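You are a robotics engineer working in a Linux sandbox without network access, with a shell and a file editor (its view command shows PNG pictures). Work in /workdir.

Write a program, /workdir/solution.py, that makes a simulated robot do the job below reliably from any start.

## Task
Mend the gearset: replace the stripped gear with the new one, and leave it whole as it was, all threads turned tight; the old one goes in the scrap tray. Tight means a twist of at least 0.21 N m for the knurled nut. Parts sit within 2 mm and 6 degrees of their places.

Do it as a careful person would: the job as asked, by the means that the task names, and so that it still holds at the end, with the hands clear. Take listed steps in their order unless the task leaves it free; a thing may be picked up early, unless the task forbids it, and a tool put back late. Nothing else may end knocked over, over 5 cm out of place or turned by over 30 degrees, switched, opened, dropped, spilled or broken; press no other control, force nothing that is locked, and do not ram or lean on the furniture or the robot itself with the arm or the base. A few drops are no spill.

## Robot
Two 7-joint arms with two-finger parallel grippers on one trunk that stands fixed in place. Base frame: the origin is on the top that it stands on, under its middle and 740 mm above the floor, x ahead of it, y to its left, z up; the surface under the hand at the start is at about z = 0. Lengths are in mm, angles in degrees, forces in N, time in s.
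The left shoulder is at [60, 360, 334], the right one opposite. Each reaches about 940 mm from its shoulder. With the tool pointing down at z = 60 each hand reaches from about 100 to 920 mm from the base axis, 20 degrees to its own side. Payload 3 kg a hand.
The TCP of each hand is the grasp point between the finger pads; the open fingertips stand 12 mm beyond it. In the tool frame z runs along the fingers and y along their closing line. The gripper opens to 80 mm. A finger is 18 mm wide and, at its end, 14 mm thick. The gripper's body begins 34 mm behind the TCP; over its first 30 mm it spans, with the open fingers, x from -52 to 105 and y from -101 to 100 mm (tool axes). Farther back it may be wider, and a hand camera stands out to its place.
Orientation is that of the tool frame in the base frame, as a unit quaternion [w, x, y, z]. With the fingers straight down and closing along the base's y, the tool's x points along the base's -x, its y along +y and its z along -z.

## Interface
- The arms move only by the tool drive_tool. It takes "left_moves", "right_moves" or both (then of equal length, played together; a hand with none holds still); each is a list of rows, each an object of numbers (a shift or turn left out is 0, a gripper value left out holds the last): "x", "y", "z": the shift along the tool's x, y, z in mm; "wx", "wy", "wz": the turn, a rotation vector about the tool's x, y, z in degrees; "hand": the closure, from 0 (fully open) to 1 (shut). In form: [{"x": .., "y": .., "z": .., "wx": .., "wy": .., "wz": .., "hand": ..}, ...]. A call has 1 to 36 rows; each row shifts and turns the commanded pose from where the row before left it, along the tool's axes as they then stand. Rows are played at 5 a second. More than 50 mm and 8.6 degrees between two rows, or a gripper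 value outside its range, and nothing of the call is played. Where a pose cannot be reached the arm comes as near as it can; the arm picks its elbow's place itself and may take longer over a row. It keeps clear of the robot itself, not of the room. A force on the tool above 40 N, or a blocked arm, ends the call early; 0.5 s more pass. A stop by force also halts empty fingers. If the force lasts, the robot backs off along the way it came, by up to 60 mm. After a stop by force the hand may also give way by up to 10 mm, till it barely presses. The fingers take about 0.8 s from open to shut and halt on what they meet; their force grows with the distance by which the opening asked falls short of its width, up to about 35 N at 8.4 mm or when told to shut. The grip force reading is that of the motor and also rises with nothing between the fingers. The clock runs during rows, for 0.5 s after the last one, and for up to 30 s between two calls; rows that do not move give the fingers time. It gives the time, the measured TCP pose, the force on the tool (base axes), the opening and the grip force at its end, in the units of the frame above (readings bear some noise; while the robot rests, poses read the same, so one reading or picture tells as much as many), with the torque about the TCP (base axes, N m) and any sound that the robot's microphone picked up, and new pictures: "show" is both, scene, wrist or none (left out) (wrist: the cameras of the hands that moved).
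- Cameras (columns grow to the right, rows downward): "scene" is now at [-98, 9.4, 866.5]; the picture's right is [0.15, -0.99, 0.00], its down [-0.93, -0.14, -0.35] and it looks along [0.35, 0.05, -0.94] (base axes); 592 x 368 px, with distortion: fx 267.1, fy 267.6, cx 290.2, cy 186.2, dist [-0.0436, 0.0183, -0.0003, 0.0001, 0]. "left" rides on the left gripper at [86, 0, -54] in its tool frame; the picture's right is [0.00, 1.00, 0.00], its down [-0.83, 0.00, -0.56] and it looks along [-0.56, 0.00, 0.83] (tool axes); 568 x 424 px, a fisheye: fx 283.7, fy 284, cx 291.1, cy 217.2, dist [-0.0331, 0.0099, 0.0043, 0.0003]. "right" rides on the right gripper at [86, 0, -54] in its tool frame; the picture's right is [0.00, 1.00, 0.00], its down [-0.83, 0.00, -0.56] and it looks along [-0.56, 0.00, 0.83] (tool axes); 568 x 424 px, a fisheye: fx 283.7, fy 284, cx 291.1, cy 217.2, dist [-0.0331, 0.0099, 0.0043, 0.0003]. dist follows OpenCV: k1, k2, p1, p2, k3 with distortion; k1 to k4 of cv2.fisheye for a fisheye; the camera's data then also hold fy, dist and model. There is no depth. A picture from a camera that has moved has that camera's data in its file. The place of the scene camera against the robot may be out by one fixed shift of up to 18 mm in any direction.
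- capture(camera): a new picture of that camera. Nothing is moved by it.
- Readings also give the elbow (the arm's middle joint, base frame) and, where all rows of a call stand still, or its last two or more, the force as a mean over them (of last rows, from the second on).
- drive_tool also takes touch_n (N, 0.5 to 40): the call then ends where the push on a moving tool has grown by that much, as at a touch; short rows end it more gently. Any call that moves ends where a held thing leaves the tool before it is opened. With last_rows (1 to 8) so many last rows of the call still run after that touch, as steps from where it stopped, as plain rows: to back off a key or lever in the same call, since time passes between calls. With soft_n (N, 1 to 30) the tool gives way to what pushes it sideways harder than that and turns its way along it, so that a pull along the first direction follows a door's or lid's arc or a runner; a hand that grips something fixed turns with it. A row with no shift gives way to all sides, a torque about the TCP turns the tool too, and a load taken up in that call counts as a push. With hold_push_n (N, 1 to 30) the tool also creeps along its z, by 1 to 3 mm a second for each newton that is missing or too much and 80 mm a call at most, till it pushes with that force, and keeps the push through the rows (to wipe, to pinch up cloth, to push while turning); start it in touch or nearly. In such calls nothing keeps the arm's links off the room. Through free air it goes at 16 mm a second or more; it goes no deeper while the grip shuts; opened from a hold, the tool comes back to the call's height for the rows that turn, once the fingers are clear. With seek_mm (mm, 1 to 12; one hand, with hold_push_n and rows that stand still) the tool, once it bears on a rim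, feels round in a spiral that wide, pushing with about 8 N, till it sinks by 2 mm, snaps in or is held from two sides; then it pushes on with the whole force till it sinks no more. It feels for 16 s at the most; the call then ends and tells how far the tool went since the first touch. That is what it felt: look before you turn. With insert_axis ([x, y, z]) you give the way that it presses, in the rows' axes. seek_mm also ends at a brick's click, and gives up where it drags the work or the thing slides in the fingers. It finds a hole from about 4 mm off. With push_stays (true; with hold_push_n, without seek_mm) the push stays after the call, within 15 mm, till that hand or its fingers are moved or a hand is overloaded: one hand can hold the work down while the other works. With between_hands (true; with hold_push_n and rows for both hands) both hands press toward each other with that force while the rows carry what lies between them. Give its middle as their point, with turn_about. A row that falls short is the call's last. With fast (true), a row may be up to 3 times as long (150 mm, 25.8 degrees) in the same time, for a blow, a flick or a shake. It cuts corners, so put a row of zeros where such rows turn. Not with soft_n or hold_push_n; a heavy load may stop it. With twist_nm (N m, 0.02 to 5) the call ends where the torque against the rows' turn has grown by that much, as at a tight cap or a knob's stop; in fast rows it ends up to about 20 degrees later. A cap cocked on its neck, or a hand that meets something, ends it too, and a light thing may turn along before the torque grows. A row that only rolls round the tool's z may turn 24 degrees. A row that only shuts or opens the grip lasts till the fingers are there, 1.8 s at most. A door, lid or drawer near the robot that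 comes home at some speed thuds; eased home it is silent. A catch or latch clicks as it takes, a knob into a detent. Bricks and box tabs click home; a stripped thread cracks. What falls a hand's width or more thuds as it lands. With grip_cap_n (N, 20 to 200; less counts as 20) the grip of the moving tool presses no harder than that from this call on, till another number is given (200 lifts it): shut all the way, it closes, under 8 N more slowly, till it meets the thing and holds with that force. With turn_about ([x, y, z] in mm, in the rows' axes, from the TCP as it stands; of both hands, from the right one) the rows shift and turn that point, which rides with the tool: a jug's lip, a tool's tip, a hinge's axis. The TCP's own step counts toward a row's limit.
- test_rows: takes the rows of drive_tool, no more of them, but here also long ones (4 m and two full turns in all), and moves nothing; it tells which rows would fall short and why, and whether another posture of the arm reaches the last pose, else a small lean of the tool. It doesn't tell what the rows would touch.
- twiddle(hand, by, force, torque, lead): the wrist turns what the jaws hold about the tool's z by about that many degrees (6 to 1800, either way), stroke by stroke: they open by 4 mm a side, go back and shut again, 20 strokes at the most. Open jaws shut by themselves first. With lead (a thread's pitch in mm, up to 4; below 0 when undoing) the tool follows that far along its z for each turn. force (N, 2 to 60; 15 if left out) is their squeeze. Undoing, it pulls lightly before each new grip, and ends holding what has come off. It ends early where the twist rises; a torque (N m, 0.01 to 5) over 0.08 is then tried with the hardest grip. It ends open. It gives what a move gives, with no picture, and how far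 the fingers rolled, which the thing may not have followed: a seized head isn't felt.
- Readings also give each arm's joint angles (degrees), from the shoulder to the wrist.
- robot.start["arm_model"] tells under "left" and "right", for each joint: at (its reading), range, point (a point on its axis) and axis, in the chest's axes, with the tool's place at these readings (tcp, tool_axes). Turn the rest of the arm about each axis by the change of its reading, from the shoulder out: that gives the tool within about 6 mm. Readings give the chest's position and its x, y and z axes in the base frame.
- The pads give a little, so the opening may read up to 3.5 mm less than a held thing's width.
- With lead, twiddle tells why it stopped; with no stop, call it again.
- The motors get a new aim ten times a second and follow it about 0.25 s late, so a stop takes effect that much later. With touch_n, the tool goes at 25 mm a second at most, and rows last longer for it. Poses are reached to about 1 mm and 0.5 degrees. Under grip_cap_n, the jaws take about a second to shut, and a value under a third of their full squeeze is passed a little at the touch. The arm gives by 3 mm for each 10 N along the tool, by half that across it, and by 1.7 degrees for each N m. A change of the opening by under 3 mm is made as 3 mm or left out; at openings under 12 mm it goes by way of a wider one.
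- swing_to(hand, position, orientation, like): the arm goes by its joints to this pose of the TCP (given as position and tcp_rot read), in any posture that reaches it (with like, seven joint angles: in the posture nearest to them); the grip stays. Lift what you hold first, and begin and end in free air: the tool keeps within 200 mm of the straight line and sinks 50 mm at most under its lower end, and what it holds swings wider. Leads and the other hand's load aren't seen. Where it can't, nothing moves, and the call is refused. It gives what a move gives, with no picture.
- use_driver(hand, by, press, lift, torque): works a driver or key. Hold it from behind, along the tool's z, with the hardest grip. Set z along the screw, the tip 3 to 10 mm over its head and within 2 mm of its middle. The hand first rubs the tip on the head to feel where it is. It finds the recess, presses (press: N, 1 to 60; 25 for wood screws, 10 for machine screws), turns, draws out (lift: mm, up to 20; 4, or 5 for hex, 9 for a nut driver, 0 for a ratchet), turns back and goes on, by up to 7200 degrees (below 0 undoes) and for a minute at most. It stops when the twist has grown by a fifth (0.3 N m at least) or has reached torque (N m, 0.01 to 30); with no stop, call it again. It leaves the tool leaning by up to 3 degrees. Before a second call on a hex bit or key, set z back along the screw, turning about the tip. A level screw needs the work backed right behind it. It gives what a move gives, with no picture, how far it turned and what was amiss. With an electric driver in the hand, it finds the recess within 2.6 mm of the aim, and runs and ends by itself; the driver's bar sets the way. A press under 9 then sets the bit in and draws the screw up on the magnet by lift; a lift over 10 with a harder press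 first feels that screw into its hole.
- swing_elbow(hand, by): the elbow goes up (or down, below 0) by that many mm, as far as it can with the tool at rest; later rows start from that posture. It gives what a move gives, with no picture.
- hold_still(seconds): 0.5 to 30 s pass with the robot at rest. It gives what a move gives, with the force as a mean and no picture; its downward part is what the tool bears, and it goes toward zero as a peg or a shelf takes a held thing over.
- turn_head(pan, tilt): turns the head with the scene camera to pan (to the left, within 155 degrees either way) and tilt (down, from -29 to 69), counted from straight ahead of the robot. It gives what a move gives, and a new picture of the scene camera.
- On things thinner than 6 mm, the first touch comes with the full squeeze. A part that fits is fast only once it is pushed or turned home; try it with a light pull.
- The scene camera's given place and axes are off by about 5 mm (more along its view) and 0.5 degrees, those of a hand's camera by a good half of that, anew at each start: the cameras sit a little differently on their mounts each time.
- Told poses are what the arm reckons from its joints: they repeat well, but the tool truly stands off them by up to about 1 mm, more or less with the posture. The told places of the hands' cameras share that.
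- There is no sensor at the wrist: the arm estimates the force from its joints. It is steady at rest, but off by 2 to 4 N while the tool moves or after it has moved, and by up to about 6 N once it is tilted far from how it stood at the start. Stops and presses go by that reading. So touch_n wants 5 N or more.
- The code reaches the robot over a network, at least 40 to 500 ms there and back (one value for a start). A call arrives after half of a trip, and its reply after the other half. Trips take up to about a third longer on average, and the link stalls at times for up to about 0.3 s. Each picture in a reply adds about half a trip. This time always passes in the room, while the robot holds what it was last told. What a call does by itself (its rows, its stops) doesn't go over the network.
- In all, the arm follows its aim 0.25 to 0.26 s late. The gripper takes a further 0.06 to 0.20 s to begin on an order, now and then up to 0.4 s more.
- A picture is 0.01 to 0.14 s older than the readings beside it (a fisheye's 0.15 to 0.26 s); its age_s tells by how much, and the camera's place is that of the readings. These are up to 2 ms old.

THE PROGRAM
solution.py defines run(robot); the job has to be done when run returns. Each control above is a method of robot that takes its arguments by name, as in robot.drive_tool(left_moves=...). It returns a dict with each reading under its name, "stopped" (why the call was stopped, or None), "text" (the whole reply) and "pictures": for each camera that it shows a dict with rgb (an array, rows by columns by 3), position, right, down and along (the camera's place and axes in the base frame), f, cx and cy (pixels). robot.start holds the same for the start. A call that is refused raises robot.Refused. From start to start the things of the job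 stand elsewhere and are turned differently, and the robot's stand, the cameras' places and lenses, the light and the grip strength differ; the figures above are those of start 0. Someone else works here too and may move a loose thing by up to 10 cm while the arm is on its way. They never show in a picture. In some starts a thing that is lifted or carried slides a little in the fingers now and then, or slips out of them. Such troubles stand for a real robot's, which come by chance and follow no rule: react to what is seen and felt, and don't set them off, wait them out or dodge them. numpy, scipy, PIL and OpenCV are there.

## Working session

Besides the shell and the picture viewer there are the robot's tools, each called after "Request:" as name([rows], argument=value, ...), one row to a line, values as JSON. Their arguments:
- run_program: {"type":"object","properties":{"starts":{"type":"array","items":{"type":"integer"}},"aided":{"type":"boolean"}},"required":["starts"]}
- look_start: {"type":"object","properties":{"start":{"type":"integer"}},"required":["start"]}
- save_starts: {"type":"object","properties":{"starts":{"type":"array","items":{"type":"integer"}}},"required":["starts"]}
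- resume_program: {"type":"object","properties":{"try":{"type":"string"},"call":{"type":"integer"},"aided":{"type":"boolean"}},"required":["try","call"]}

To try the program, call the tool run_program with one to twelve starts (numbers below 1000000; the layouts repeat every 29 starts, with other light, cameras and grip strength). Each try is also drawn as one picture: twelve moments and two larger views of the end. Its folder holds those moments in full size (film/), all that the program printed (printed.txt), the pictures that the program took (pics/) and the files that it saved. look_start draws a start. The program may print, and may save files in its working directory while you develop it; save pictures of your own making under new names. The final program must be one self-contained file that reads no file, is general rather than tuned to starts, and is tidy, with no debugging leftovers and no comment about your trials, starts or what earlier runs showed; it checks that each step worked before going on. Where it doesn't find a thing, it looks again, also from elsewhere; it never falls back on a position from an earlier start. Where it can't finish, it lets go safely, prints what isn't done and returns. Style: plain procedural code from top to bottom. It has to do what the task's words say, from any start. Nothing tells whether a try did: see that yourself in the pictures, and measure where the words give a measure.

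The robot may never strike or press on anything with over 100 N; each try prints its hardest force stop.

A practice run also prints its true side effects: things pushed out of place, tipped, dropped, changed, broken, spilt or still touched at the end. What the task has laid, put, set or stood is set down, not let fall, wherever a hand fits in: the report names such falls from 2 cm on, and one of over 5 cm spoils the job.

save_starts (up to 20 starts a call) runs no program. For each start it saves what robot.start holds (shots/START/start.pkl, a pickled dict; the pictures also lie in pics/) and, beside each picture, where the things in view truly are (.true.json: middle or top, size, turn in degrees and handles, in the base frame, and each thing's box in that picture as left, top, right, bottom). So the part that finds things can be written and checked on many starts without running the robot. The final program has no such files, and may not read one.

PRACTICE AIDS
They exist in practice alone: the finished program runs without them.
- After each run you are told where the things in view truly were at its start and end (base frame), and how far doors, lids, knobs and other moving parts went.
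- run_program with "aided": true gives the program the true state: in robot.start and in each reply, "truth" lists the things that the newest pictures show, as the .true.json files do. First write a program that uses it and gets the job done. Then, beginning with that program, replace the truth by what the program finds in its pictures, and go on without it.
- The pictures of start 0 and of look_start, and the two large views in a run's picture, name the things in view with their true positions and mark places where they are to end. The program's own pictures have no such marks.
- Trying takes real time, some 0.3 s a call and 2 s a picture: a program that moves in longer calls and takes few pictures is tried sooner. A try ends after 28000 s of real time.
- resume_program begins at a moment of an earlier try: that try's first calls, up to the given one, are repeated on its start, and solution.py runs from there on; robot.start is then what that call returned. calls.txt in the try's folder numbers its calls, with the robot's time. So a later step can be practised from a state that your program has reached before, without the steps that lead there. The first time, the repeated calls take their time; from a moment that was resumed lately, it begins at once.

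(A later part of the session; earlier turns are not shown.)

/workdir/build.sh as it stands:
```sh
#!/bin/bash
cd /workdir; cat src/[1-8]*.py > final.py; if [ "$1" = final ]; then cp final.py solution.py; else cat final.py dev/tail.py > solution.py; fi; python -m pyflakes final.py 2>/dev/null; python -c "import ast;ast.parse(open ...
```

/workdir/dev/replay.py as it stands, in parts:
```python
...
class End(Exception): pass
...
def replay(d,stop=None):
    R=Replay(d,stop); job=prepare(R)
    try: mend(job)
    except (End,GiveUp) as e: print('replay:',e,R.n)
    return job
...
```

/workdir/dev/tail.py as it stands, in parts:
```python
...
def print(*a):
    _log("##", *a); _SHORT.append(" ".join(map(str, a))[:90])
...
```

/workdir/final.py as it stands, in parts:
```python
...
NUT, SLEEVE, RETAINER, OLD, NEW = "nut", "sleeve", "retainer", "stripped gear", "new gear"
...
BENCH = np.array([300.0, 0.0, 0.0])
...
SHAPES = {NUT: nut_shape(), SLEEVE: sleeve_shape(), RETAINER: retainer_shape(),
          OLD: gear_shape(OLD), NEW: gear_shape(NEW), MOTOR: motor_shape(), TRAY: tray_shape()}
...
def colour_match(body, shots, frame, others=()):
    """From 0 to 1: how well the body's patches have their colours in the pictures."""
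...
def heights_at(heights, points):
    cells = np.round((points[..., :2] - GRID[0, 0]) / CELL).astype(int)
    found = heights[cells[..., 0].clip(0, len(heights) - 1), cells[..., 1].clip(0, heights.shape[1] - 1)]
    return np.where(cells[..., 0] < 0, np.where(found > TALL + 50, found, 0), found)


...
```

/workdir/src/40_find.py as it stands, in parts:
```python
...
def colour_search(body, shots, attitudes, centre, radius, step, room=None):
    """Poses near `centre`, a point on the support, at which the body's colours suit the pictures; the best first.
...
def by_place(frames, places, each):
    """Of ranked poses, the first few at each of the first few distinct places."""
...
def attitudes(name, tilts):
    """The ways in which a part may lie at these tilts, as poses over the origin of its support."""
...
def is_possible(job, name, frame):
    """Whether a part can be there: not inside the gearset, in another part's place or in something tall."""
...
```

```bash
cd /workdir; cat src/50_plan.py src/60_move.py
```

```text
# ---------------------------------------------------------------- the map of heights

CELL = 2.5
GRID = np.dstack(np.meshgrid(np.arange(-100, 850, CELL), np.arange(-850, 850, CELL), indexing="ij"))
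TALL = 300


def heights_at(heights, points):
    cells = np.round((points[..., :2] - GRID[0, 0]) / CELL).astype(int)
    found = heights[cells[..., 0].clip(0, len(heights) - 1), cells[..., 1].clip(0, heights.shape[1] - 1)]
    return np.where(cells[..., 0] < 0, np.where(found > TALL + 50, found, 0), found)


def widened(heights, by):
    size = 2 * int(round(by / CELL)) + 1
    return cv2.dilate(heights, cv2.getStructuringElement(cv2.MORPH_ELLIPSE, (size, size)))


def carve(shots):
    """How high things can stand at each place, given that the pictures see bare wood past them."""
    places = GRID[::2, ::2]
    heights = np.full(places.shape[:2], TALL, np.float32)
    for shot in shots:
        bare = cv2.morphologyEx(shot.colours["wood"], cv2.MORPH_OPEN, np.ones((5, 5), np.uint8))
        for z in range(0, TALL, 10):
            spots = project(shot, np.dstack([places, np.full(heights.shape, z)]))
            heights[(sample(bare, spots) > 0.7) & in_picture(shot, spots) & (heights > z)] = z
    return heights.repeat(2, 0).repeat(2, 1)


def footprint(frame, half_x, half_y):
    local = (GRID - frame[:2, 3]) @ frame[:2, :2]
    return (np.abs(local[..., 0]) < half_x) & (np.abs(local[..., 1]) < half_y)


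def level_ridges(heights):
    """Let a long thing stand as high at its ends as in its middle: at the ends one sees under its overhang."""
    labels, count = ndimage.label(widened(-widened(-np.minimum(heights, 1), 75), 75))
    for label in range(1, count + 1):
        centre, size, angle = cv2.minAreaRect(GRID[labels == label].astype(np.float32))
        if max(size) < 600 and centre[0] > 200:
            frame = pose((*centre, 0), (0, 0, angle + 90 * (size[1] > size[0])))
            cells = footprint(frame, max(size) / 2 + CELL, min(size) / 2 + CELL)
            along, across = ((GRID[cells] - centre) @ frame[:2, :2] // 4).astype(int).T
            inner = np.abs(along) < along.max() / 2
            bands = across - across.min() + 1
            profile = ndimage.median(heights[cells][inner], bands[inner], np.arange(bands.max() + 1))
            heights[cells] = np.fmax(heights[cells], np.array(profile)[bands])


def map_room(job, shots):
    """Map the walls, the mast and all things that are no part of the job."""
    heights = carve(shots)
    bare = heights == 0
    heights = widened(cv2.morphologyEx(heights, cv2.MORPH_OPEN, np.ones((3, 3), np.uint8)), 5)
    heights[GRID[:, 0, 0] > GRID[bare.sum(1) > 20, 0, 0].max()] = 2000
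    heights[:, GRID[0, :, 1] < GRID[0, bare.sum(0) > 20, 1].min()] = 2000
    heights[footprint(pose((-60, 0, 0)), 95, 25)] = 2000
    job.room = heights
    for name in job.poses:
        unmap(job, name)
    level_ridges(job.room)


def unmap(job, name):
    """Take a thing that is known by its shape out of the map of the room."""
    half_x, half_y = {MOTOR: (60, 80), TRAY: (65, 50)}.get(name, 2 * [extent_of(SHAPES[name])])
    frame = job.poses[name] if name in (MOTOR, TRAY) else pose(middle(name, job.poses[name]))
    job.room[footprint(frame, half_x + 22, half_y + 22) & (job.room < (TALL if name == MOTOR else 110))] = 0
    job.room[footprint(frame, 0.9 * half_x, 0.9 * half_y) & (job.room <= TALL)] = 0
    job.room = cv2.morphologyEx(job.room, cv2.MORPH_OPEN, np.ones((5, 5), np.uint8))


def shun(job, frame, radius, height=1):
    """Count the bench round this pose as taken by something of this height."""
    job.room[np.linalg.norm(GRID - frame[:2, 3], axis=2) < radius] += height


def obstacles(job, without=None):
    """Maps of heights with the job's things in them: snug, roomy, and for the middle of an arm's link."""
    heights = job.room.copy()
    things = [(MOTOR, gearset_shape(job, without))] + [(name, SHAPES[name]) for name in job.poses if name not in
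                                                       (MOTOR, without) and (name == TRAY or not is_seated(job, name))]
    for name, body in things:
        near = np.abs(GRID - job.poses[name][:2, 3]).max(2) < 110
        for solid in body.solids:
            solid = moved_solid(job.poses[name], solid)
            solid = solid[solid[:, 2] > -0.02]
            room = solid[:, 3] + np.where(solid[:, 2] < 0.5, 3, 0.5) - GRID[near] @ solid[:, :2].T
            heights[near] = np.maximum(heights[near], (room / solid[:, 2].clip(1e-3)).min(1).clip(0, 130))
    links = np.max([widened(heights, aside) + up for aside, up in ((55, 15), (45, 40), (30, 55))], 0)
    return SimpleNamespace(snug=heights, roomy=widened(heights, 10), links=links)


# ---------------------------------------------------------------- planning for an arm

def make_arm(start, hand):
    """The arm's axes, its tool and the centres of balls that fill its links, in the model's posture."""
    model = start["arm_model"][hand]
    chest = pose(start["chest position"])
    chest[:3, :3] = np.transpose(start["chest axes"])
    tool = pose(model["tcp"])
    tool[:3, :3] = Rotation.from_matrix(np.transpose(model["tool_axes"])).as_matrix()
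    tool, point = chest @ tool, carried(chest, np.array(model["point"], float))
    axis = np.array(model["axis"], float) @ chest[:3, :3].T
    balls = [(0, point[0] + side * axis[1]) for side in (-65, 0, 65)] + [(1, (point[0] + point[2]) / 2)]
    balls += [(2, point[3] + side * axis[3]) for side in (-50, 50)]
    balls += [(3, point[3] + part * (point[4] - point[3])) for part in (0.3, 0.6)]
    balls += [(4, point[4] + side * axis[5]) for side in (-35, 35)]
    balls += [(6, carried(tool, np.array([0, 0, back]))[0]) for back in (-225, -160)]
    return SimpleNamespace(at=np.array(model["at"]), limits=np.array(model["range"]), point=point, axis=axis, tool=tool,
                           links=[link for link, _ in balls], balls=np.array([ball for _, ball in balls]))


def link_moves(arm, joints):
    """For rows of joint angles: how each link has moved from the model's posture."""
    turns = Rotation.from_rotvec(((joints - arm.at)[..., None] * arm.axis).reshape(-1, 3), degrees=True)
    moves = np.tile(np.eye(4), (len(joints), 7, 1, 1))
    moves[..., :3, :3] = turns.as_matrix().reshape(-1, 7, 3, 3)
    moves[..., :3, 3] = arm.point - (moves[..., :3, :3] @ arm.point[..., None])[..., 0]
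    for link in range(1, 7):
        moves[:, link] = moves[:, link - 1] @ moves[:, link]
    return moves


def tool_at(arm, joints):
    return link_moves(arm, joints[None])[0, 6] @ arm.tool


def balls_of(arm, moves):
    return carried(moves[:, arm.links], arm.balls[:, None])[:, :, 0]


def roll_sense(arm):
    """By how much the last joint's reading grows as the tool turns about its z."""
    return np.sign(arm.axis[6] @ arm.tool[:3, 2])


def rough_joints(arm, goals, twist=0):
    """Postures with the elbow up, and turned aside by `twist`, from which to solve for the goals."""
    towards = goals[:, :3, 3] - 200 * goals[:, :3, 2] - arm.point[0]
    joints = np.tile((0.0, 0, 0, 130, 0, 50, 0), (len(goals), 1))
    joints[:, 0] = arm.axis[0, 2] * np.degrees(np.arctan2(towards[:, 1], towards[:, 0])) + twist
    joints[:, 2] = -twist
    offset = inverse(link_moves(arm, joints)[:, 6] @ arm.tool) @ goals
    joints[:, 6] = roll_sense(arm) * np.degrees(np.arctan2(offset[:, 1, 0], offset[:, 0, 0]))
    return joints


def posture(arm, goal):
    return solve(arm, goal[None], rough_joints(arm, goal[None]), 60)[0][0]


def idle(arm, point):
    """The posture of an arm while the other one works at this point: the shoulder turns its narrow side to it."""
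    x, y, _ = point - arm.point[0]
    turn = arm.axis[0, 2] * np.degrees(np.arctan2(y, x))
    return REST + (turn, 0, -turn, 0, 0, 0, 0)


def solve(arm, goals, joints, rounds=30):
    """Joint angles near the given ones that bring the tool to the goals, and whether they do."""
    low, high = arm.limits.T + [[2.5], [-2.5]]
    for _ in range(rounds):
        moves = link_moves(arm, joints)
        tools = moves[:, 6] @ arm.tool
        error = np.hstack([goals[:, :3, 3] - tools[:, :3, 3],
                           4 * turn_of(goals[:, :3, :3] @ tools[:, :3, :3].transpose(0, 2, 1))])
        axes = (moves[..., :3, :3] @ arm.axis[..., None])[..., 0]
        levers = tools[:, None, :3, 3] - carried(moves, arm.point[:, None])[:, :, 0]
        rates = np.concatenate([np.radians(np.cross(axes, levers)), 4 * axes], 2)
        step = (rates @ np.linalg.solve(rates.transpose(0, 2, 1) @ rates + 0.1 * np.eye(6), error[..., None]))[..., 0]
        joints = joints + step / np.maximum(1, np.abs(step[:, :6]).max(1, keepdims=True) / 15)
        joints[:, :6] = joints[:, :6].clip(low[:6], high[:6])
    joints[:, 6] = (joints[:, 6] - arm.limits[6].mean() + 180) % 360 - 180 + arm.limits[6].mean()
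    return joints, (np.abs(error).max(1) < 1) & (joints[:, 6] > low[6]) & (joints[:, 6] < high[6])


def hand_points(width):
    """Points on the skin of the fingers, the gripper, its camera and the wrist, in the tool frame."""
    gap = width / 2
    half = [(x, gap + y, z) for x in (-9, 0, 9) for y, z in ((0, 12.7), (7, 12.7), (14, 12.7), (14, -6), (26, -25))]
    half += [(x, y, -34) for y in range(4, 103, 7) for x in (-17, -6, 6, 17)]
    half += [(x * (30 - y / 8), y, z) for y in range(4, 103, 14) for x in (-1, 1) for z in (-55, -100)]
    half += [(x, y, z) for y in (3, 10, 16) for x, z in ((-53, -82), (-53, -46), (-44, -46), (-35, -46), (-26, -46),
                                                         (111, -68), (102, -56), (94, -48), (85, -53), (76, -60))]
    half += [(x, 3, -56 - 0.4 * (110 - x)) for x in range(36, 76, 8)]
    half += [(x, y, z) for x, y in ((45, 10), (-45, 10), (25, 95), (-25, 95)) for z in (-115, -155)]
    return np.vstack([half, np.multiply(half, (1, -1, 1))])


def clearance(heights, tools, points):
    """For each tool pose: by how much its lowest point is over the map."""
    places = carried(tools, points)
    return (places[..., 2] - heights_at(heights, places)).min(-1)


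def link_gap(arm, maps, moves):
    """For rows of postures: by how much the links, from the elbow on, are clear of the room."""
    balls = balls_of(arm, moves)[:, 4:]
    return (balls[..., 2] - heights_at(maps.links, balls)).min(1)


def self_gap(job, hand, moves, points, other_joints):
    """For rows of postures: by how much forearm and hand are well clear of the rest of the robot."""
    arm, other = job.arms[hand], job.arms[other_hand(hand)]
    other_moves = link_moves(other, other_joints[None])
    balls, skin = balls_of(arm, moves), carried(moves[:, 6] @ arm.tool, points[::7])
    other_palm = carried(other_moves[0, 6] @ other.tool, np.array([(0, 60, -50), (0, -60, -50), (60, 0, -50)]))
    fixed = np.vstack([balls_of(other, other_moves)[0], other_palm])
    fixed = np.concatenate([np.broadcast_to(fixed, (len(moves),) + fixed.shape), balls[:, :4]], 1)
    columns = np.linalg.norm(skin[:, :, None, :2] - [arm.point[0, :2], other.point[0, :2]], axis=3).min(2)
    columns -= np.select([skin[..., 2] < 150, skin[..., 2] < arm.point[0, 2]], [107, 88], -100)
    return np.min([np.linalg.norm(balls[:, 6:, None] - fixed[:, None], axis=3).min((1, 2)) - 145,
                   np.linalg.norm(skin[:, :, None] - fixed[:, None], axis=3).min((1, 2)) - 80, columns.min(1)], 0)


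def strain(arm, joints):
    """How awkward rows of joint angles are."""
    room = np.minimum(joints - arm.limits[:, 0], arm.limits[:, 1] - joints)
    return (25 * (ramp(room, 20, 0) ** 2).sum(1) + 0.04 * np.abs(joints[:, [2, 4]]).sum(1)
            + (np.abs(joints[:, 4]) - 70).clip(0))


def rank(job, hand, maps, goals, costs, lift, points):
    """The ways to come down by `lift` onto one of the goals, the best first: (cost, goal, joint angles above it)."""
    arm, goals, costs = job.arms[hand], np.array(goals), np.array(costs, float)
    order = np.argsort(costs)[:4000]
    goals, costs = goals[order], costs[order]
    costs += np.where(clearance(maps.snug, goals, points) < 0, np.inf, 0)
    costs += 1.5 * (-clearance(maps.roomy, goals, points)).clip(0, 15)
    order = np.argsort(costs)[:min(300, np.isfinite(costs).sum())].repeat(3)
    if not len(order):
        return []
    goals, costs = goals[order], costs[order]
    joints = rough_joints(arm, goals, np.resize((0, 45, -45), len(goals)))
    other_joints = idle(job.arms[other_hand(hand)], goals[0, :3, 3])
    for share, rounds in ((0, 30), (0.5, 8), (1, 8)):
        before = joints
        joints, reached = solve(arm, raised(goals, share * lift), joints, rounds)
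        moves = link_moves(arm, joints)
        gap = np.minimum(link_gap(arm, maps, moves), self_gap(job, hand, moves, points, other_joints) + 10)
        reached &= (gap > -10) & (share == 0 or np.abs(joints - before).max(1) < 40)
        costs = costs + np.where(reached, strain(arm, joints) / 3 + 0.02 * (25 - gap).clip(0) ** 2, np.inf)
    costs += 0.02 * np.abs(joints - joints_of(job, hand)).sum(1)
    return [(costs[k], goals[k], joints[k]) for k in np.argsort(costs) if np.isfinite(costs[k])]


def gaps_of(job, hand, maps, joints, points):
    """For rows of joint angles: the gaps of hand, links and robot itself, which must not fall below 0, and a risk."""
    arm = job.arms[hand]
    moves = link_moves(arm, joints)
    tools = moves[:, 6] @ arm.tool
    gaps = np.array([clearance(maps.snug, tools, points) - 4, link_gap(arm, maps, moves) + 10,
                     self_gap(job, hand, moves, points, joints_of(job, other_hand(hand))) + 25])
    return gaps, ramp(clearance(maps.roomy, tools, points), 12, 0) + (ramp(gaps[1:], 40, 0) ** 2).sum(0)


def roadmap(job, hand, maps, joints, points):
    """A net of postures: the present one, the wanted one, and free ones beside and above these two."""
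    arm, ends = job.arms[hand], np.array([joints_of(job, hand), joints])
    shifts = np.array([pose((x, y, z)) for x, y in ((0, 0), (80, 0), (0, 80), (0, -80), (130, 130), (130, -130))
                       for z in (0, 50, 110, 200, 300)][1:])
    starts = ends.repeat(len(shifts), 0)
    goals = np.tile(shifts, (2, 1, 1)) @ link_moves(arm, starts)[:, 6] @ arm.tool
    vias, reached = solve(arm, goals, starts)
    vias = np.vstack([vias[reached & (goals[:, 2, 3] < 480) & (np.abs(vias - starts).max(1) < 90)], REST])
    gaps, risk = gaps_of(job, hand, maps, vias, points)
    nodes = np.vstack([ends, vias[(gaps.min(0) > 0) & (risk < 0.5)]])
    costs = 15 + np.linalg.norm((nodes - nodes[:, None]) * (1, 1, 0.7, 1, 0.4, 0.4, 0.2), axis=2)
    return SimpleNamespace(nodes=nodes, costs=costs, checked=set())


def is_direct(way):
    """Whether a way of the tool keeps as near to the straight line as a swing must."""
    astray = np.linalg.norm(way[:, None] - np.linspace(way[0], way[-1], 20), axis=2).min(1)
    return astray.max() < 190 and way[:, 2].min() > way[[0, -1], 2].min() - 45


def route(job, hand, maps, net, points, start):
    """The nodes by which the arm gets from `start` to the wanted posture, clear of all things and low if laden."""
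    arm = job.arms[hand]
    while True:
        total, onward = dijkstra(net.costs.T, indices=1, return_predecessors=True)
        if np.isinf(total[start]):
            return []
        path = [start]
        while path[-1] != 1:
            path.append(onward[path[-1]])
        fresh = set(zip(path, path[1:])) - net.checked
        if not fresh:
            return path[1:]
        net.checked |= fresh
        for leg in fresh:
            one, other = net.nodes[list(leg)]
            steps = np.linspace(one, other, 2 + int(np.abs(other - one).max() / 1.5))
            gaps, risk = gaps_of(job, hand, maps, steps, points)
            way = (link_moves(arm, steps)[:, 6] @ arm.tool)[:, :3, 3]
            free = is_direct(way) and (gaps.min(1) >= np.minimum(gaps[:, [0, -1]].min(1) - 1, 0)).all()
            lofty = ramp(way[:, 2], 120, 420) * (hand in job.held)
            net.costs[leg] += 8 * (risk + lofty).sum() if free else np.inf


# ---------------------------------------------------------------- moving and looking

def other_hand(hand):
    return HANDS[1 - HANDS.index(hand)]


def joints_of(job, hand):
    return np.array(job.now[hand + "_joint angles"], float)


def width_of(job, hand):
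    return job.now[hand + "_gripper_width"]


def tool_of(job, hand):
    frame, (w, x, y, z) = pose(job.now[hand + "_position"]), job.now[hand + "_tcp_rot"]
    frame[:3, :3] = Rotation.from_quat([x, y, z, w]).as_matrix()
    return frame


def skin_of(job, hand):
    """The hand's points, with those of a part that it holds."""
    points = hand_points(width_of(job, hand))
    if hand in job.held:
        name, frame = job.held[hand]
        points = np.vstack([points, carried(frame, SHAPES[name].edges[::6, :3])])
    return points


def lose(job, name, near):
    """Note that a thing has to be sought, and where to begin."""
    job.poses.pop(name, None)
    on_top = np.linalg.norm((near - job.poses[MOTOR])[:2, 3]) < 60
    job.hints[name] = np.array([*near[:2, 3], 60 * on_top])


def note(job, reply):
    """Keep a reply's readings, and see that what a hand held is still in it."""
    job.now = reply
    for hand, (name, _) in list(job.held.items()):
        if width_of(job, hand) < 0.4 * PARTS[name]["radius"] or "held thing left" in (reply["stopped"] or ""):
            del job.held[hand]
            lose(job, name, tool_of(job, hand))
            job.aim[hand] = tool_of(job, hand)
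            raise Setback(f"the {name} slipped from the fingers")
    return reply


def row_of(shift, turn):
    return dict(zip(("x", "y", "z", "wx", "wy", "wz"), map(float, (*shift, *turn))))


def rows_between(start, goal, step):
    run, turn = goal[:3, 3] - start[:3, 3], turn_of(inverse(start) @ goal)
    count = int(np.clip(np.ceil(max(np.linalg.norm(run) / step, np.linalg.norm(turn) / 8)), 1, 36))
    return [row_of(run / count @ (start @ pose(turn=turn * k / count))[:3, :3], turn / count) for k in range(count)]


def verdict(job, hand, goal):
    """What the robot has to say about a straight move to the goal."""
    step = inverse(job.aim[hand]) @ goal
    return job.robot.test_rows(**{hand + "_moves": [row_of(step[:3, 3], turn_of(step))]})["text"]


def play(job, hand, rows, goal, **options):
    """Play rows that lead to the goal; says whether the tool got there without a stop."""
    reply = job.robot.drive_tool(**{hand + "_moves": rows}, **options)
    job.aim[hand] = goal
    note(job, reply)
    tool = tool_of(job, hand)
    arrived = not reply["stopped"] and apart(tool, goal) < 7 and askew(tool, goal) < 4
    if not arrived:
        job.aim[hand] = tool
    return arrived


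def drive(job, hand, goal, step=15, **options):
    """Move the tool in a straight line."""
    return play(job, hand, rows_between(job.aim[hand], goal, step), goal, **options)


def rise(job, hand, height):
    """Lift the tool straight up to this height."""
    goal = raised(job.aim[hand], max(0, height - job.aim[hand][2, 3]))
    return drive(job, hand, goal, 10)


def set_width(job, hand, width):
    return note(job, job.robot.drive_tool(**{hand + "_moves": [{"hand": float(np.clip(1 - width / 80, 0, 1))}]}))


def swing(job, hand, joints, goal):
    """Go by the joints to a pose; says whether the robot took the order and carried it out."""
    x, y, z, w = Rotation.from_matrix(goal[:3, :3]).as_quat().tolist()
    try:
        reply = job.robot.swing_to(hand=hand, position=goal[:3, 3].tolist(), orientation=[w, x, y, z], like=joints.tolist())
    except job.robot.Refused:
        return False
    job.aim[hand] = goal
    note(job, reply)
    if reply["stopped"]:
        job.aim[hand] = tool_of(job, hand)
        rise(job, hand, job.aim[hand][2, 3] + 30)
        raise Setback(f"the {hand} arm was stopped on its way")
    return True


def travel(job, hand, maps, joints, goal):
    """Bring the tool to a pose in free air, round all that is known; says whether it got there."""
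    points, here = skin_of(job, hand), 0
    net = roadmap(job, hand, maps, joints, points)
    for _ in range(3):
        for node in route(job, hand, maps, net, points, here):
            if not swing(job, hand, net.nodes[node], goal if node == 1 else tool_at(job.arms[hand], net.nodes[node])):
                net.costs[here, node] = np.inf
                break
            here = node
        if here == 1:
            return True
    return False


def rest(job, hand, point=BENCH):
    """Put an arm out of the way of the other one, which is to work at this point."""
    joints = idle(job.arms[hand], point)
    if np.abs(joints_of(job, hand) - joints).max() > 15:
        travel(job, hand, obstacles(job), joints, tool_at(job.arms[hand], joints))


def hover(job, hand, maps, ways, lift):
    """Go to `lift` over the best of the ranked goals that the robot can come down onto, and give that goal."""
    seen, failures = [], 0
    for _, goal, joints in ways:
        if len(seen) == 80 or failures == 12:
            break
        if any((np.abs(joints - earlier) < (8, 8, 8, 8, 8, 8, 40)).all() for earlier in seen):
            continue
        seen.append(joints)
        rest(job, other_hand(hand), goal[:3, 3])
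        if failures and "no clear posture reaches" in verdict(job, hand, goal):
            continue
        if travel(job, hand, maps, joints, raised(goal, lift)) and "fall short" not in verdict(job, hand, goal):
            return goal
        failures += 1
    return None


def look(job, hand):
    """A picture of the hand's camera with the arm at rest."""
    reply = note(job, job.robot.drive_tool(**{hand + "_moves": [{"x": 0}]}, show="wrist"))
    shot = make_shot(reply["pictures"][hand], tool_of(job, hand), job.mounts[hand], width_of(job, hand))
    shot.hand = hand
    return shot


def remount(job, shots):
    """Place earlier pictures anew with the cameras' mounts as they are known now."""
    for shot in shots:
        shot.camera = shot.tool @ job.mounts[shot.hand]
    return shots


def look_at(job, hands, point, distance, earlier=()):
    """A picture of a point from about this far, and from another side than the earlier pictures."""
    maps, ways = obstacles(job), {}
    for hand in hands:
        goals, costs = [], []
        for yaw in range(0, 360, 30):
            for lean in (0, 15, 30):
                for far in (1, 1.25, 1.6):
                    turn = downward((0, 0, 0), yaw, lean)
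                    goal = pose(point - (turn @ job.mounts[hand] @ pose((0, 0, far * distance)))[:3, 3]) @ turn
                    alike = [goal[:2, 1] @ shot.tool[:2, 1] for shot in earlier]
                    goals.append(goal)
                    costs.append(0.4 * lean + 40 * (far - 1) + 60 * max([0.0] + alike) + 30 * (hand != job.worker))
        ways[hand] = rank(job, hand, maps, goals, costs, 0, hand_points(80) + (0, 0, 15))
    for hand in sorted((hand for hand in hands if ways[hand]), key=lambda hand: ways[hand][0][0]):
        set_width(job, hand, 80)
        if hover(job, hand, maps, ways[hand], 0) is not None:
            return look(job, hand)
    return None
```

```bash
cd /workdir; cat dev/replay.py dev/rd.py dev/bd.sh dev/tail.py; ls runs | tail -60 | tr '\n' ' '; ls dev
```

```text
exec(open('/workdir/dev/off.py').read())
class End(Exception): pass
class Replay:
    class Refused(Exception): pass
    def __init__(self,d,stop=None):
        rec=pickle.load(open(f'/workdir/runs/{d}/rec.pkl','rb')); self.start=rec['start']; self.calls=rec['calls']; self.n=0; self.stop=stop
    def reply(self,n):
        name,k,r=self.calls[n-1]; r=dict(r)
        r['pictures']={c:dict(p,rgb=cv2.imdecode(p['rgb'],1)) for c,p in (r.get('pictures') or {}).items()}
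        return r
    def __getattr__(self,name):
        def call(**k):
            if self.n>=len(self.calls) or self.n==self.stop: raise End('end')
            nm,kk,r=self.calls[self.n]; self.n+=1
            if nm!=name: raise End(f'diverged at {self.n}: {nm} vs {name}')
            if isinstance(r,tuple): raise self.Refused(*r)
            return self.reply(self.n)
        return call
def replay(d,stop=None):
    R=Replay(d,stop); job=prepare(R)
    try: mend(job)
    except (End,GiveUp) as e: print('replay:',e,R.n)
    return job
def hmap(h,sc=1.5):
    im=cv2.applyColorMap((np.sqrt(np.clip(h,0,400)/400)*255).astype(np.uint8),cv2.COLORMAP_TURBO)[::-1,::-1]
    return cv2.resize(im,None,fx=sc,fy=sc,interpolation=cv2.INTER_NEAREST)
# replay with drops: rd.py SALT DROPS runs...
exec(open('/workdir/dev/replay.py').read())
_SALT,_DROPS=int(sys.argv[1]),int(sys.argv[2]); _log=lambda *a:None; _SHORT=[]; _r=lambda *a:0; print0=print
exec(open('/workdir/dev/drops.py').read())
for d in sys.argv[3:]:
    _D.clear(); _D['n']=0
    job=replay(d); n=job.robot.n; del job.robot; del job.arms; job.n=n
    pickle.dump(job,open(f'/workdir/dev/job_{d}.pkl','wb'))
#!/bin/bash
cd /workdir; ./build.sh; (echo "_SALT, _DROPS = $1, $2"; cat dev/drops.py) >> solution.py
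sed -i 's/_bi.print(" | ".join(_SHORT)\[-700:\]/_bi.print("|".join(s.replace("Setback: ","").replace("the ","").replace(" from fingers","") for s in _SHORT if "slipped" not in s)[-330:]/' solution.py


# ======== development only: log and record
import pickle as _pk, time as _time, traceback as _tb, builtins as _bi
_LOG = open("log.txt", "w"); _REC = []; _T = {}; _SHORT = []
_NAMES = {"knurled nut": NUT, "spacer sleeve": SLEEVE, "retainer plate": RETAINER, "stripped gear": OLD, "new gear": NEW, "scrap tray": TRAY}
def _log(*a): _bi.print(*a, file=_LOG); _LOG.flush()
def print(*a):
    _log("##", *a); _SHORT.append(" ".join(map(str, a))[:90])
def _r(v, n=1): return np.round(np.asarray(v, float), n).tolist()
class _Robot:
    def __init__(self, robot): self._r = robot; self.start = robot.start; self.Refused = robot.Refused; self.n = 0
    def __getattr__(self, name):
        def call(**k):
            self.n += 1
            try: r = getattr(self._r, name)(**k)
            except self._r.Refused as e:
                _REC.append((name, k, e.args)); _log(f"{self.n} {name} REFUSED {e}"[:300]); raise
            _REC.append((name, k, {a: ({c: dict(p, rgb=cv2.imencode('.png', p['rgb'])[1]) for c, p in b.items()} if a == 'pictures' else b) for a, b in r.items()}))
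            for t in r.get("truth") or []:
                if t["name"] in _NAMES: _T[_NAMES[t["name"]]] = (t["centre"], t["yaw"], t["tilt"])
            held = ""
            if "job" in _T:
                for hh, (nm, fr) in _T["job"].held.items():
                    if nm in _T and hh + "_position" in r and any(_NAMES.get(t["name"]) == nm for t in r.get("truth") or []):
                        tl = tool_of(SimpleNamespace(now=r), hh); held += f" in={_r(carried(inverse(tl), np.array(_T[nm][0]))[0], 0)}/{_T[nm][2]}"
            h = k.get("hand") or ("left" if "left_moves" in k else "right")
            if name == "test_rows":
                if "fall short" in r["text"]: _log(f"{self.n} test_rows", r["text"][:300].replace("\n", " "))
            elif h + "_position" in r:
                extra = {a: b for a, b in k.items() if a not in ("hand", "left_moves", "right_moves", "position", "orientation", "like")}
                off = f" like_off={np.abs(np.subtract(k['like'], r[h + '_joint angles'])).max():.0f}" if "like" in k else ""
                _log(f"{self.n} {name[:5]} {h[0]} t={r['time_s']:.0f} p={r[h + '_position']} w={r[h + '_gripper_width']} F={_r(r[h + '_contact_force'], 0)} j={[int(j) for j in r[h + '_joint angles']]}{off}{held} {extra or ''} {(r['stopped'] or '')[:160]}")
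            return r
        return call
def _wrap(name, show):
    f = globals()[name]
    def g(*a, **k):
        out = f(*a, **k); _log("   >", name, show(out, *a)); return out
    globals()[name] = g
def _nm(body): return next((n for n, s in SHAPES.items() if s is body), "set")
def _ps(T): return None if T is None else f"{_r(T[:3, 3])} yaw {yaw_of(T):.1f} tilt {tilt_of(T):.1f}"
_wrap("best_fit", lambda o, body, *a: f"{_nm(body)} m={o[0]:.2f} {_ps(o[1])} true {_T.get(_nm(body))}")
_wrap("register", lambda o, job, shot, *a: f"{_ps(job.poses[MOTOR])} m={match_of(gearset_shape(job), [shot], job.poses[MOTOR], *a):.2f}")
_wrap("calibrate", lambda o, job, h: f"{h} {_r((inverse(MOUNT) @ job.mounts[h])[:3, 3])} {_r(turn_of(inverse(MOUNT) @ job.mounts[h]), 2)} {_ps(job.poses[MOTOR])}")
_wrap("measure_hold", lambda o, job, h, shot: f"{job.held[h][0]} m={match_of(SHAPES[job.held[h][0]], [shot], shot.tool @ job.held[h][1]):.2f} {_r(job.held[h][1][:3, 3])} axis {_r(np.degrees(job.held[h][1][:2, 2]))} world {_ps(shot.tool @ job.held[h][1])} true {_T.get(job.held[h][0])}")
_wrap("tooth_phase", lambda o, *a: round(o, 1))
_wrap("rank", lambda o, job, h, maps, goals, *a: f"{h} {len(goals)}->{len(o)} " + (f"cost {o[0][0]:.0f} at {_r(o[0][1][:3, 3], 0)} j={_r(o[0][2], 0)}" if o else ""))
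_wrap("prepare", lambda o, *a: _T.__setitem__("job", o))
_wrap("inspect", lambda o, job, name, spot: f"{name} at {_r(spot, 0)} {o} {_ps(job.poses.get(name))} true {_T.get(name)}")
_run = run
def run(robot):
    t0 = _time.process_time()
    try: _run(_Robot(robot))
    except Exception:
        _log(_tb.format_exc()); _SHORT.append("CRASH " + _tb.format_exc()[-300:])
    _pk.dump(dict(start=robot.start, calls=_REC), open("rec.pkl", "wb"))
    _bi.print(" | ".join(_SHORT)[-700:], f"cpu {_time.process_time() - t0:.0f}")
016_start1 016_start10 016_start11 016_start12 016_start13 016_start2 016_start4 016_start5 016_start6 016_start8 016_start9 017_start1 017_start10 017_start12 017_start13 017_start14 017_start15 017_start16 017_start17 017_start18 017_start20 017_start21 017_start6 018_start12 019_start12 019_start13 019_start22 019_start23 019_start24 019_start25 019_start26 019_start27 019_start28 019_start35 019_start44 019_start50 020_start13 020_start41 020_start42 020_start58 020_start59 020_start60 020_start61 020_start62 020_start63 020_start64 020_start65 020_start66 021_start0 021_start1 021_start10 021_start11 021_start2 021_start3 021_start4 021_start5 021_start6 021_start7 021_start8 021_start9 a.png
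b.png
bd.sh
cal.pkl
crop.py
drops.py
e1.py
e2.py
e20.py
e3.py
e4.py
e5.py
e6.py
e7.py
e8.py
e9.py
ed.py
holdsa.pkl
holdsb.pkl
job_016_start1.pkl
job_016_start10.pkl
job_016_start12.pkl
job_016_start13.pkl
job_016_start6.pkl
job_016_start9.pkl
job_021_start10.pkl
job_021_start11.pkl
job_021_start2.pkl
job_021_start4.pkl
job_021_start5.pkl
job_021_start6.pkl
lay.py
lg.sh
lib.py
m1.py
m2.py
moved.py
off.py
pr.py
rd.py
replay.py
sheet.py
sheet0.png
sheet1.png
sheet2.png
sheet3.png
slides.py
src016
src_v17
summ.py
t1.py
t2.py
t3.py
t4.py
t5.py
t6.py
tail.py
trk.py
vis0.py
```

```bash
cd /workdir; ./build.sh; cat dev/off.py; cat > dev/t7.py <<'EOF'
# cache of explore state: survey shots + room, for the finder of the new gear
exec(open('/workdir/dev/replay.py').read())
import copy
_ls=likely_spots
for d in sys.argv[1:]:
    got={}
    def likely_spots(job,name,shots,tilt=0):
        got.update(job=job,shots=shots); raise End('got')
    job=replay(d)
    if not got: print(d,'none'); continue
    true=None
    for nm,k,r in job.robot.calls[:job.robot.n]:
        if isinstance(r,dict):
            for t in r.get('truth') or []:
                if t['name']=='new gear': true=t['centre']
    out=[]
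    for room in (job.room,None):
        body=SHAPES[NEW]
        frames=colour_search(body,got['shots'],attitudes(NEW,[0]),BENCH,700,4,room)
        frames=[f for f in by_place(frames,12,1) if is_possible(job,NEW,f)]
        out.append([(np.round(f[:2,3]).tolist(), float(heights_at(job.room,f[:3,3])), round(float(colour_match(body,got['shots'],f)),2)) for f in frames[:3]])
    print(d,true and np.round(true).tolist()); print('   room',out[0]); print('   none',out[1]); sys.stdout.flush()
EOF
(timeout 560 python dev/t7.py $(cd runs; ls -d 021_*) > /tmp/a.txt 2>&1 &) ; timeout 560 python dev/t7.py $(cd runs; ls -d 019_*) > /tmp/b.txt 2>&1; sleep 20; grep -v replay /tmp/a.txt; grep -v replay /tmp/b.txt
```

```text
1834 final.py
import pickle,glob,sys,json,time
for f in sorted(glob.glob('/workdir/src/[1-8]*.py')): exec(compile(open(f).read(),f,'exec'))
np.set_printoptions(suppress=True,precision=2,linewidth=160)
def tool_pq(p,q):
    T=np.eye(4); T[:3,:3]=Rotation.from_quat([*q[1:],q[0]]).as_matrix(); T[:3,3]=p; return T
def cam_of(pic):
    T=np.eye(4); R=np.stack([pic['right'],pic['down'],pic['along']],1); u,_,v=np.linalg.svd(R); T[:3,:3]=u@v; T[:3,3]=pic['position']; return T
def old_shot(s,mount=MOUNT,w=80):
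    sh=make_shot(s['pic'],tool_pq(*s['pose']),mount,w); sh.hand=s['h']; return sh
def draw(shot,items,scale=2,others=(),box=None):
    im=cv2.resize((255*(shot.lens['rgb']/255.)**.7).astype(np.uint8)[:,:,::-1],None,fx=scale,fy=scale,interpolation=cv2.INTER_CUBIC)
    for k,(body,T) in enumerate(items):
        e=edges_in_sight(shot,body,T,others)
        for u in project(shot,carried(T,e[:,:3])): cv2.circle(im,(int(((u[0]+.5)*scale-.5)*16),int(((u[1]+.5)*scale-.5)*16)),12,[(0,255,0),(255,0,255),(255,255,0)][k%3],-1,cv2.LINE_AA,4)
    if box: im=im[int(box[1]*scale):int(box[3]*scale),int(box[0]*scale):int(box[2]*scale)]
    return im
def sheet(ims,cols,out='/workdir/dev/a.png'):
    H=max(i.shape[0] for i in ims);W=max(i.shape[1] for i in ims); S=np.zeros((H*((len(ims)+cols-1)//cols),W*cols,3),np.uint8)
    for k,i in enumerate(ims): S[k//cols*H:k//cols*H+i.shape[0],k%cols*W:k%cols*W+i.shape[1]]=i if i.ndim==3 else i[...,None]
    cv2.imwrite(out,S)
021_start0 [113.0, -166.0, 7.0]
   room [([108.0, -168.0], 30.0, 0.94), ([124.0, 348.0], 0.0, 0.76), ([688.0, 460.0], 0.0, 0.58)]
   none [([108.0, -168.0], 30.0, 0.94)]
021_start1 [145.0, -212.0, 7.0]
   room [([140.0, -212.0], 40.0, 0.91), ([504.0, 672.0], 0.0, 0.67), ([608.0, 672.0], 0.0, 0.81)]
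   none [([140.0, -212.0], 40.0, 0.91), ([396.0, -4.0], 50.0, 0.65)]
021_start10 [399.0, -200.0, 7.0]
   room [([544.0, 668.0], 0.0, 0.66), ([396.0, -200.0], 50.0, 0.96), ([652.0, 668.0], 0.0, 0.83)]
   none [([396.0, -200.0], 50.0, 0.96)]
021_start11 [356.0, 27.0, 7.0]
   room [([356.0, 28.0], 40.0, 0.99), ([544.0, 664.0], 0.0, 0.61), ([724.0, 604.0], 0.0, 0.35)]
   none [([356.0, 28.0], 40.0, 0.99)]
021_start2 [81.0, -77.0, 7.0]
   room [([76.0, -76.0], 40.0, 0.95), ([560.0, 620.0], 0.0, 0.66), ([652.0, 620.0], 0.0, 0.88)]
   none [([76.0, -76.0], 40.0, 0.95), ([408.0, 36.0], 60.0, 0.79)]
021_start3 [312.0, -197.0, 7.0]
   room [([312.0, -196.0], 50.0, 0.99), ([544.0, 664.0], 0.0, 0.58), ([648.0, 664.0], 0.0, 0.73)]
   none [([312.0, -196.0], 50.0, 0.99), ([500.0, -96.0], 60.0, 0.71)]
021_start4 [161.0, -116.0, 7.0]
   room [([156.0, -120.0], 40.0, 0.91), ([232.0, 124.0], 0.0, 0.43), ([332.0, 364.0], 0.0, 0.61)]
   none [([156.0, -120.0], 40.0, 0.91), ([336.0, 344.0], 60.0, 0.85), ([348.0, 240.0], 40.0, 0.67)]
021_start5 [332.0, -243.0, 7.0]
   room [([332.0, -244.0], 40.0, 0.99), ([732.0, 596.0], 0.0, 0.57), ([540.0, 664.0], 0.0, 0.57)]
   none [([332.0, -244.0], 40.0, 0.99), ([476.0, 252.0], 60.0, 0.85)]
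021_start6 [194.0, -254.0, 7.0]
   room [([192.0, -256.0], 30.0, 0.94), ([360.0, -232.0], 0.0, 0.41), ([280.0, 24.0], 0.0, 0.38)]
   none [([192.0, -256.0], 30.0, 0.94)]
021_start7 [326.0, -153.0, 7.0]
   room [([324.0, -152.0], 40.0, 0.99), ([544.0, 668.0], 0.0, 0.65), ([724.0, 332.0], 0.0, 0.62)]
   none [([324.0, -152.0], 40.0, 0.99), ([456.0, 4.0], 60.0, 0.63)]
021_start8 [181.0, -196.0, 7.0]
   room [([180.0, -196.0], 30.0, 0.99), ([124.0, -340.0], 0.0, 0.76), ([764.0, -20.0], 0.0, 0.52)]
   none [([180.0, -196.0], 30.0, 0.99), ([440.0, -116.0], 50.0, 0.57)]
021_start9 [310.0, -232.0, 7.0]
   room [([308.0, -232.0], 40.0, 0.99), ([548.0, 660.0], 0.0, 0.6), ([200.0, -104.0], 0.0, 0.38)]
   none [([308.0, -232.0], 40.0, 0.99), ([380.0, -8.0], 60.0, 0.75)]
019_start12 [45.0, -207.0, 7.0]
   room [([40.0, -208.0], 30.0, 0.89), ([488.0, 632.0], 0.0, 0.57), ([252.0, -476.0], 0.0, 0.7)]
   none [([40.0, -208.0], 30.0, 0.89)]
019_start13 [39.0, -87.0, 7.0]
   room [([36.0, -88.0], 30.0, 0.92), ([232.0, 72.0], 0.0, 0.49), ([152.0, -52.0], 0.0, 0.42)]
   none [([36.0, -88.0], 30.0, 0.92)]
019_start22 [113.0, -135.0, 7.0]
   room [([108.0, -136.0], 30.0, 0.89), ([548.0, 672.0], 0.0, 0.66), ([640.0, 672.0], 0.0, 0.89)]
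   none [([108.0, -136.0], 30.0, 0.89), ([408.0, 0.0], 50.0, 0.77)]
019_start23 [354.0, -166.0, 7.0]
   room [([352.0, -168.0], 40.0, 0.97), ([548.0, 620.0], 0.0, 0.63), ([768.0, -32.0], 0.0, 0.57)]
   none [([352.0, -168.0], 40.0, 0.97)]
019_start24 [130.0, -161.0, 7.0]
   room [([128.0, -164.0], 30.0, 0.95), ([56.0, 272.0], 0.0, 0.73), ([276.0, 24.0], 0.0, 0.41)]
   none [([128.0, -164.0], 30.0, 0.95)]
019_start25 [235.0, -222.0, 7.0]
   room [([232.0, -224.0], 40.0, 0.97), ([552.0, 672.0], 0.0, 0.69), ([648.0, 668.0], 0.0, 0.85)]
   none [([232.0, -224.0], 40.0, 0.97)]
019_start26 [325.0, -280.0, 7.0]
   room [([324.0, -280.0], 40.0, 0.98), ([556.0, 564.0], 0.0, 0.57), ([652.0, 564.0], 0.0, 0.65)]
   none [([324.0, -280.0], 40.0, 0.98)]
019_start27 [270.0, -182.0, 7.0]
   room [([268.0, -184.0], 40.0, 0.99), ([768.0, 44.0], 0.0, 0.51), ([484.0, 244.0], 0.0, 0.45)]
   none [([268.0, -184.0], 40.0, 0.99)]
019_start28 [240.0, -208.0, 7.0]
   room [([240.0, -208.0], 40.0, 0.99), ([524.0, -296.0], 0.0, 0.52), ([540.0, 664.0], 0.0, 0.57)]
   none [([240.0, -208.0], 40.0, 0.99), ([392.0, 96.0], 60.0, 0.82), ([460.0, -128.0], 60.0, 0.72)]
019_start35 [194.0, -254.0, 7.0]
   room [([192.0, -244.0], 0.0, 0.8), ([248.0, -384.0], 0.0, 0.8), ([564.0, 680.0], 0.0, 0.68)]
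   none [([192.0, -256.0], 30.0, 0.97)]
019_start44 [252.0, -193.0, 7.0]
   room [([252.0, -192.0], 40.0, 0.99), ([532.0, 164.0], 0.0, 0.61), ([208.0, 128.0], 0.0, 0.41)]
   none [([252.0, -192.0], 40.0, 0.99)]
019_start50 [218.0, -360.0, 7.0]
   room [([216.0, -360.0], 40.0, 0.9), ([524.0, 580.0], 0.0, 0.73), ([600.0, 576.0], 0.0, 0.9)]
   none [([216.0, -360.0], 40.0, 0.9), ([448.0, 612.0], 60.0, 0.66), ([448.0, 696.0], 60.0, 0.69)]
```

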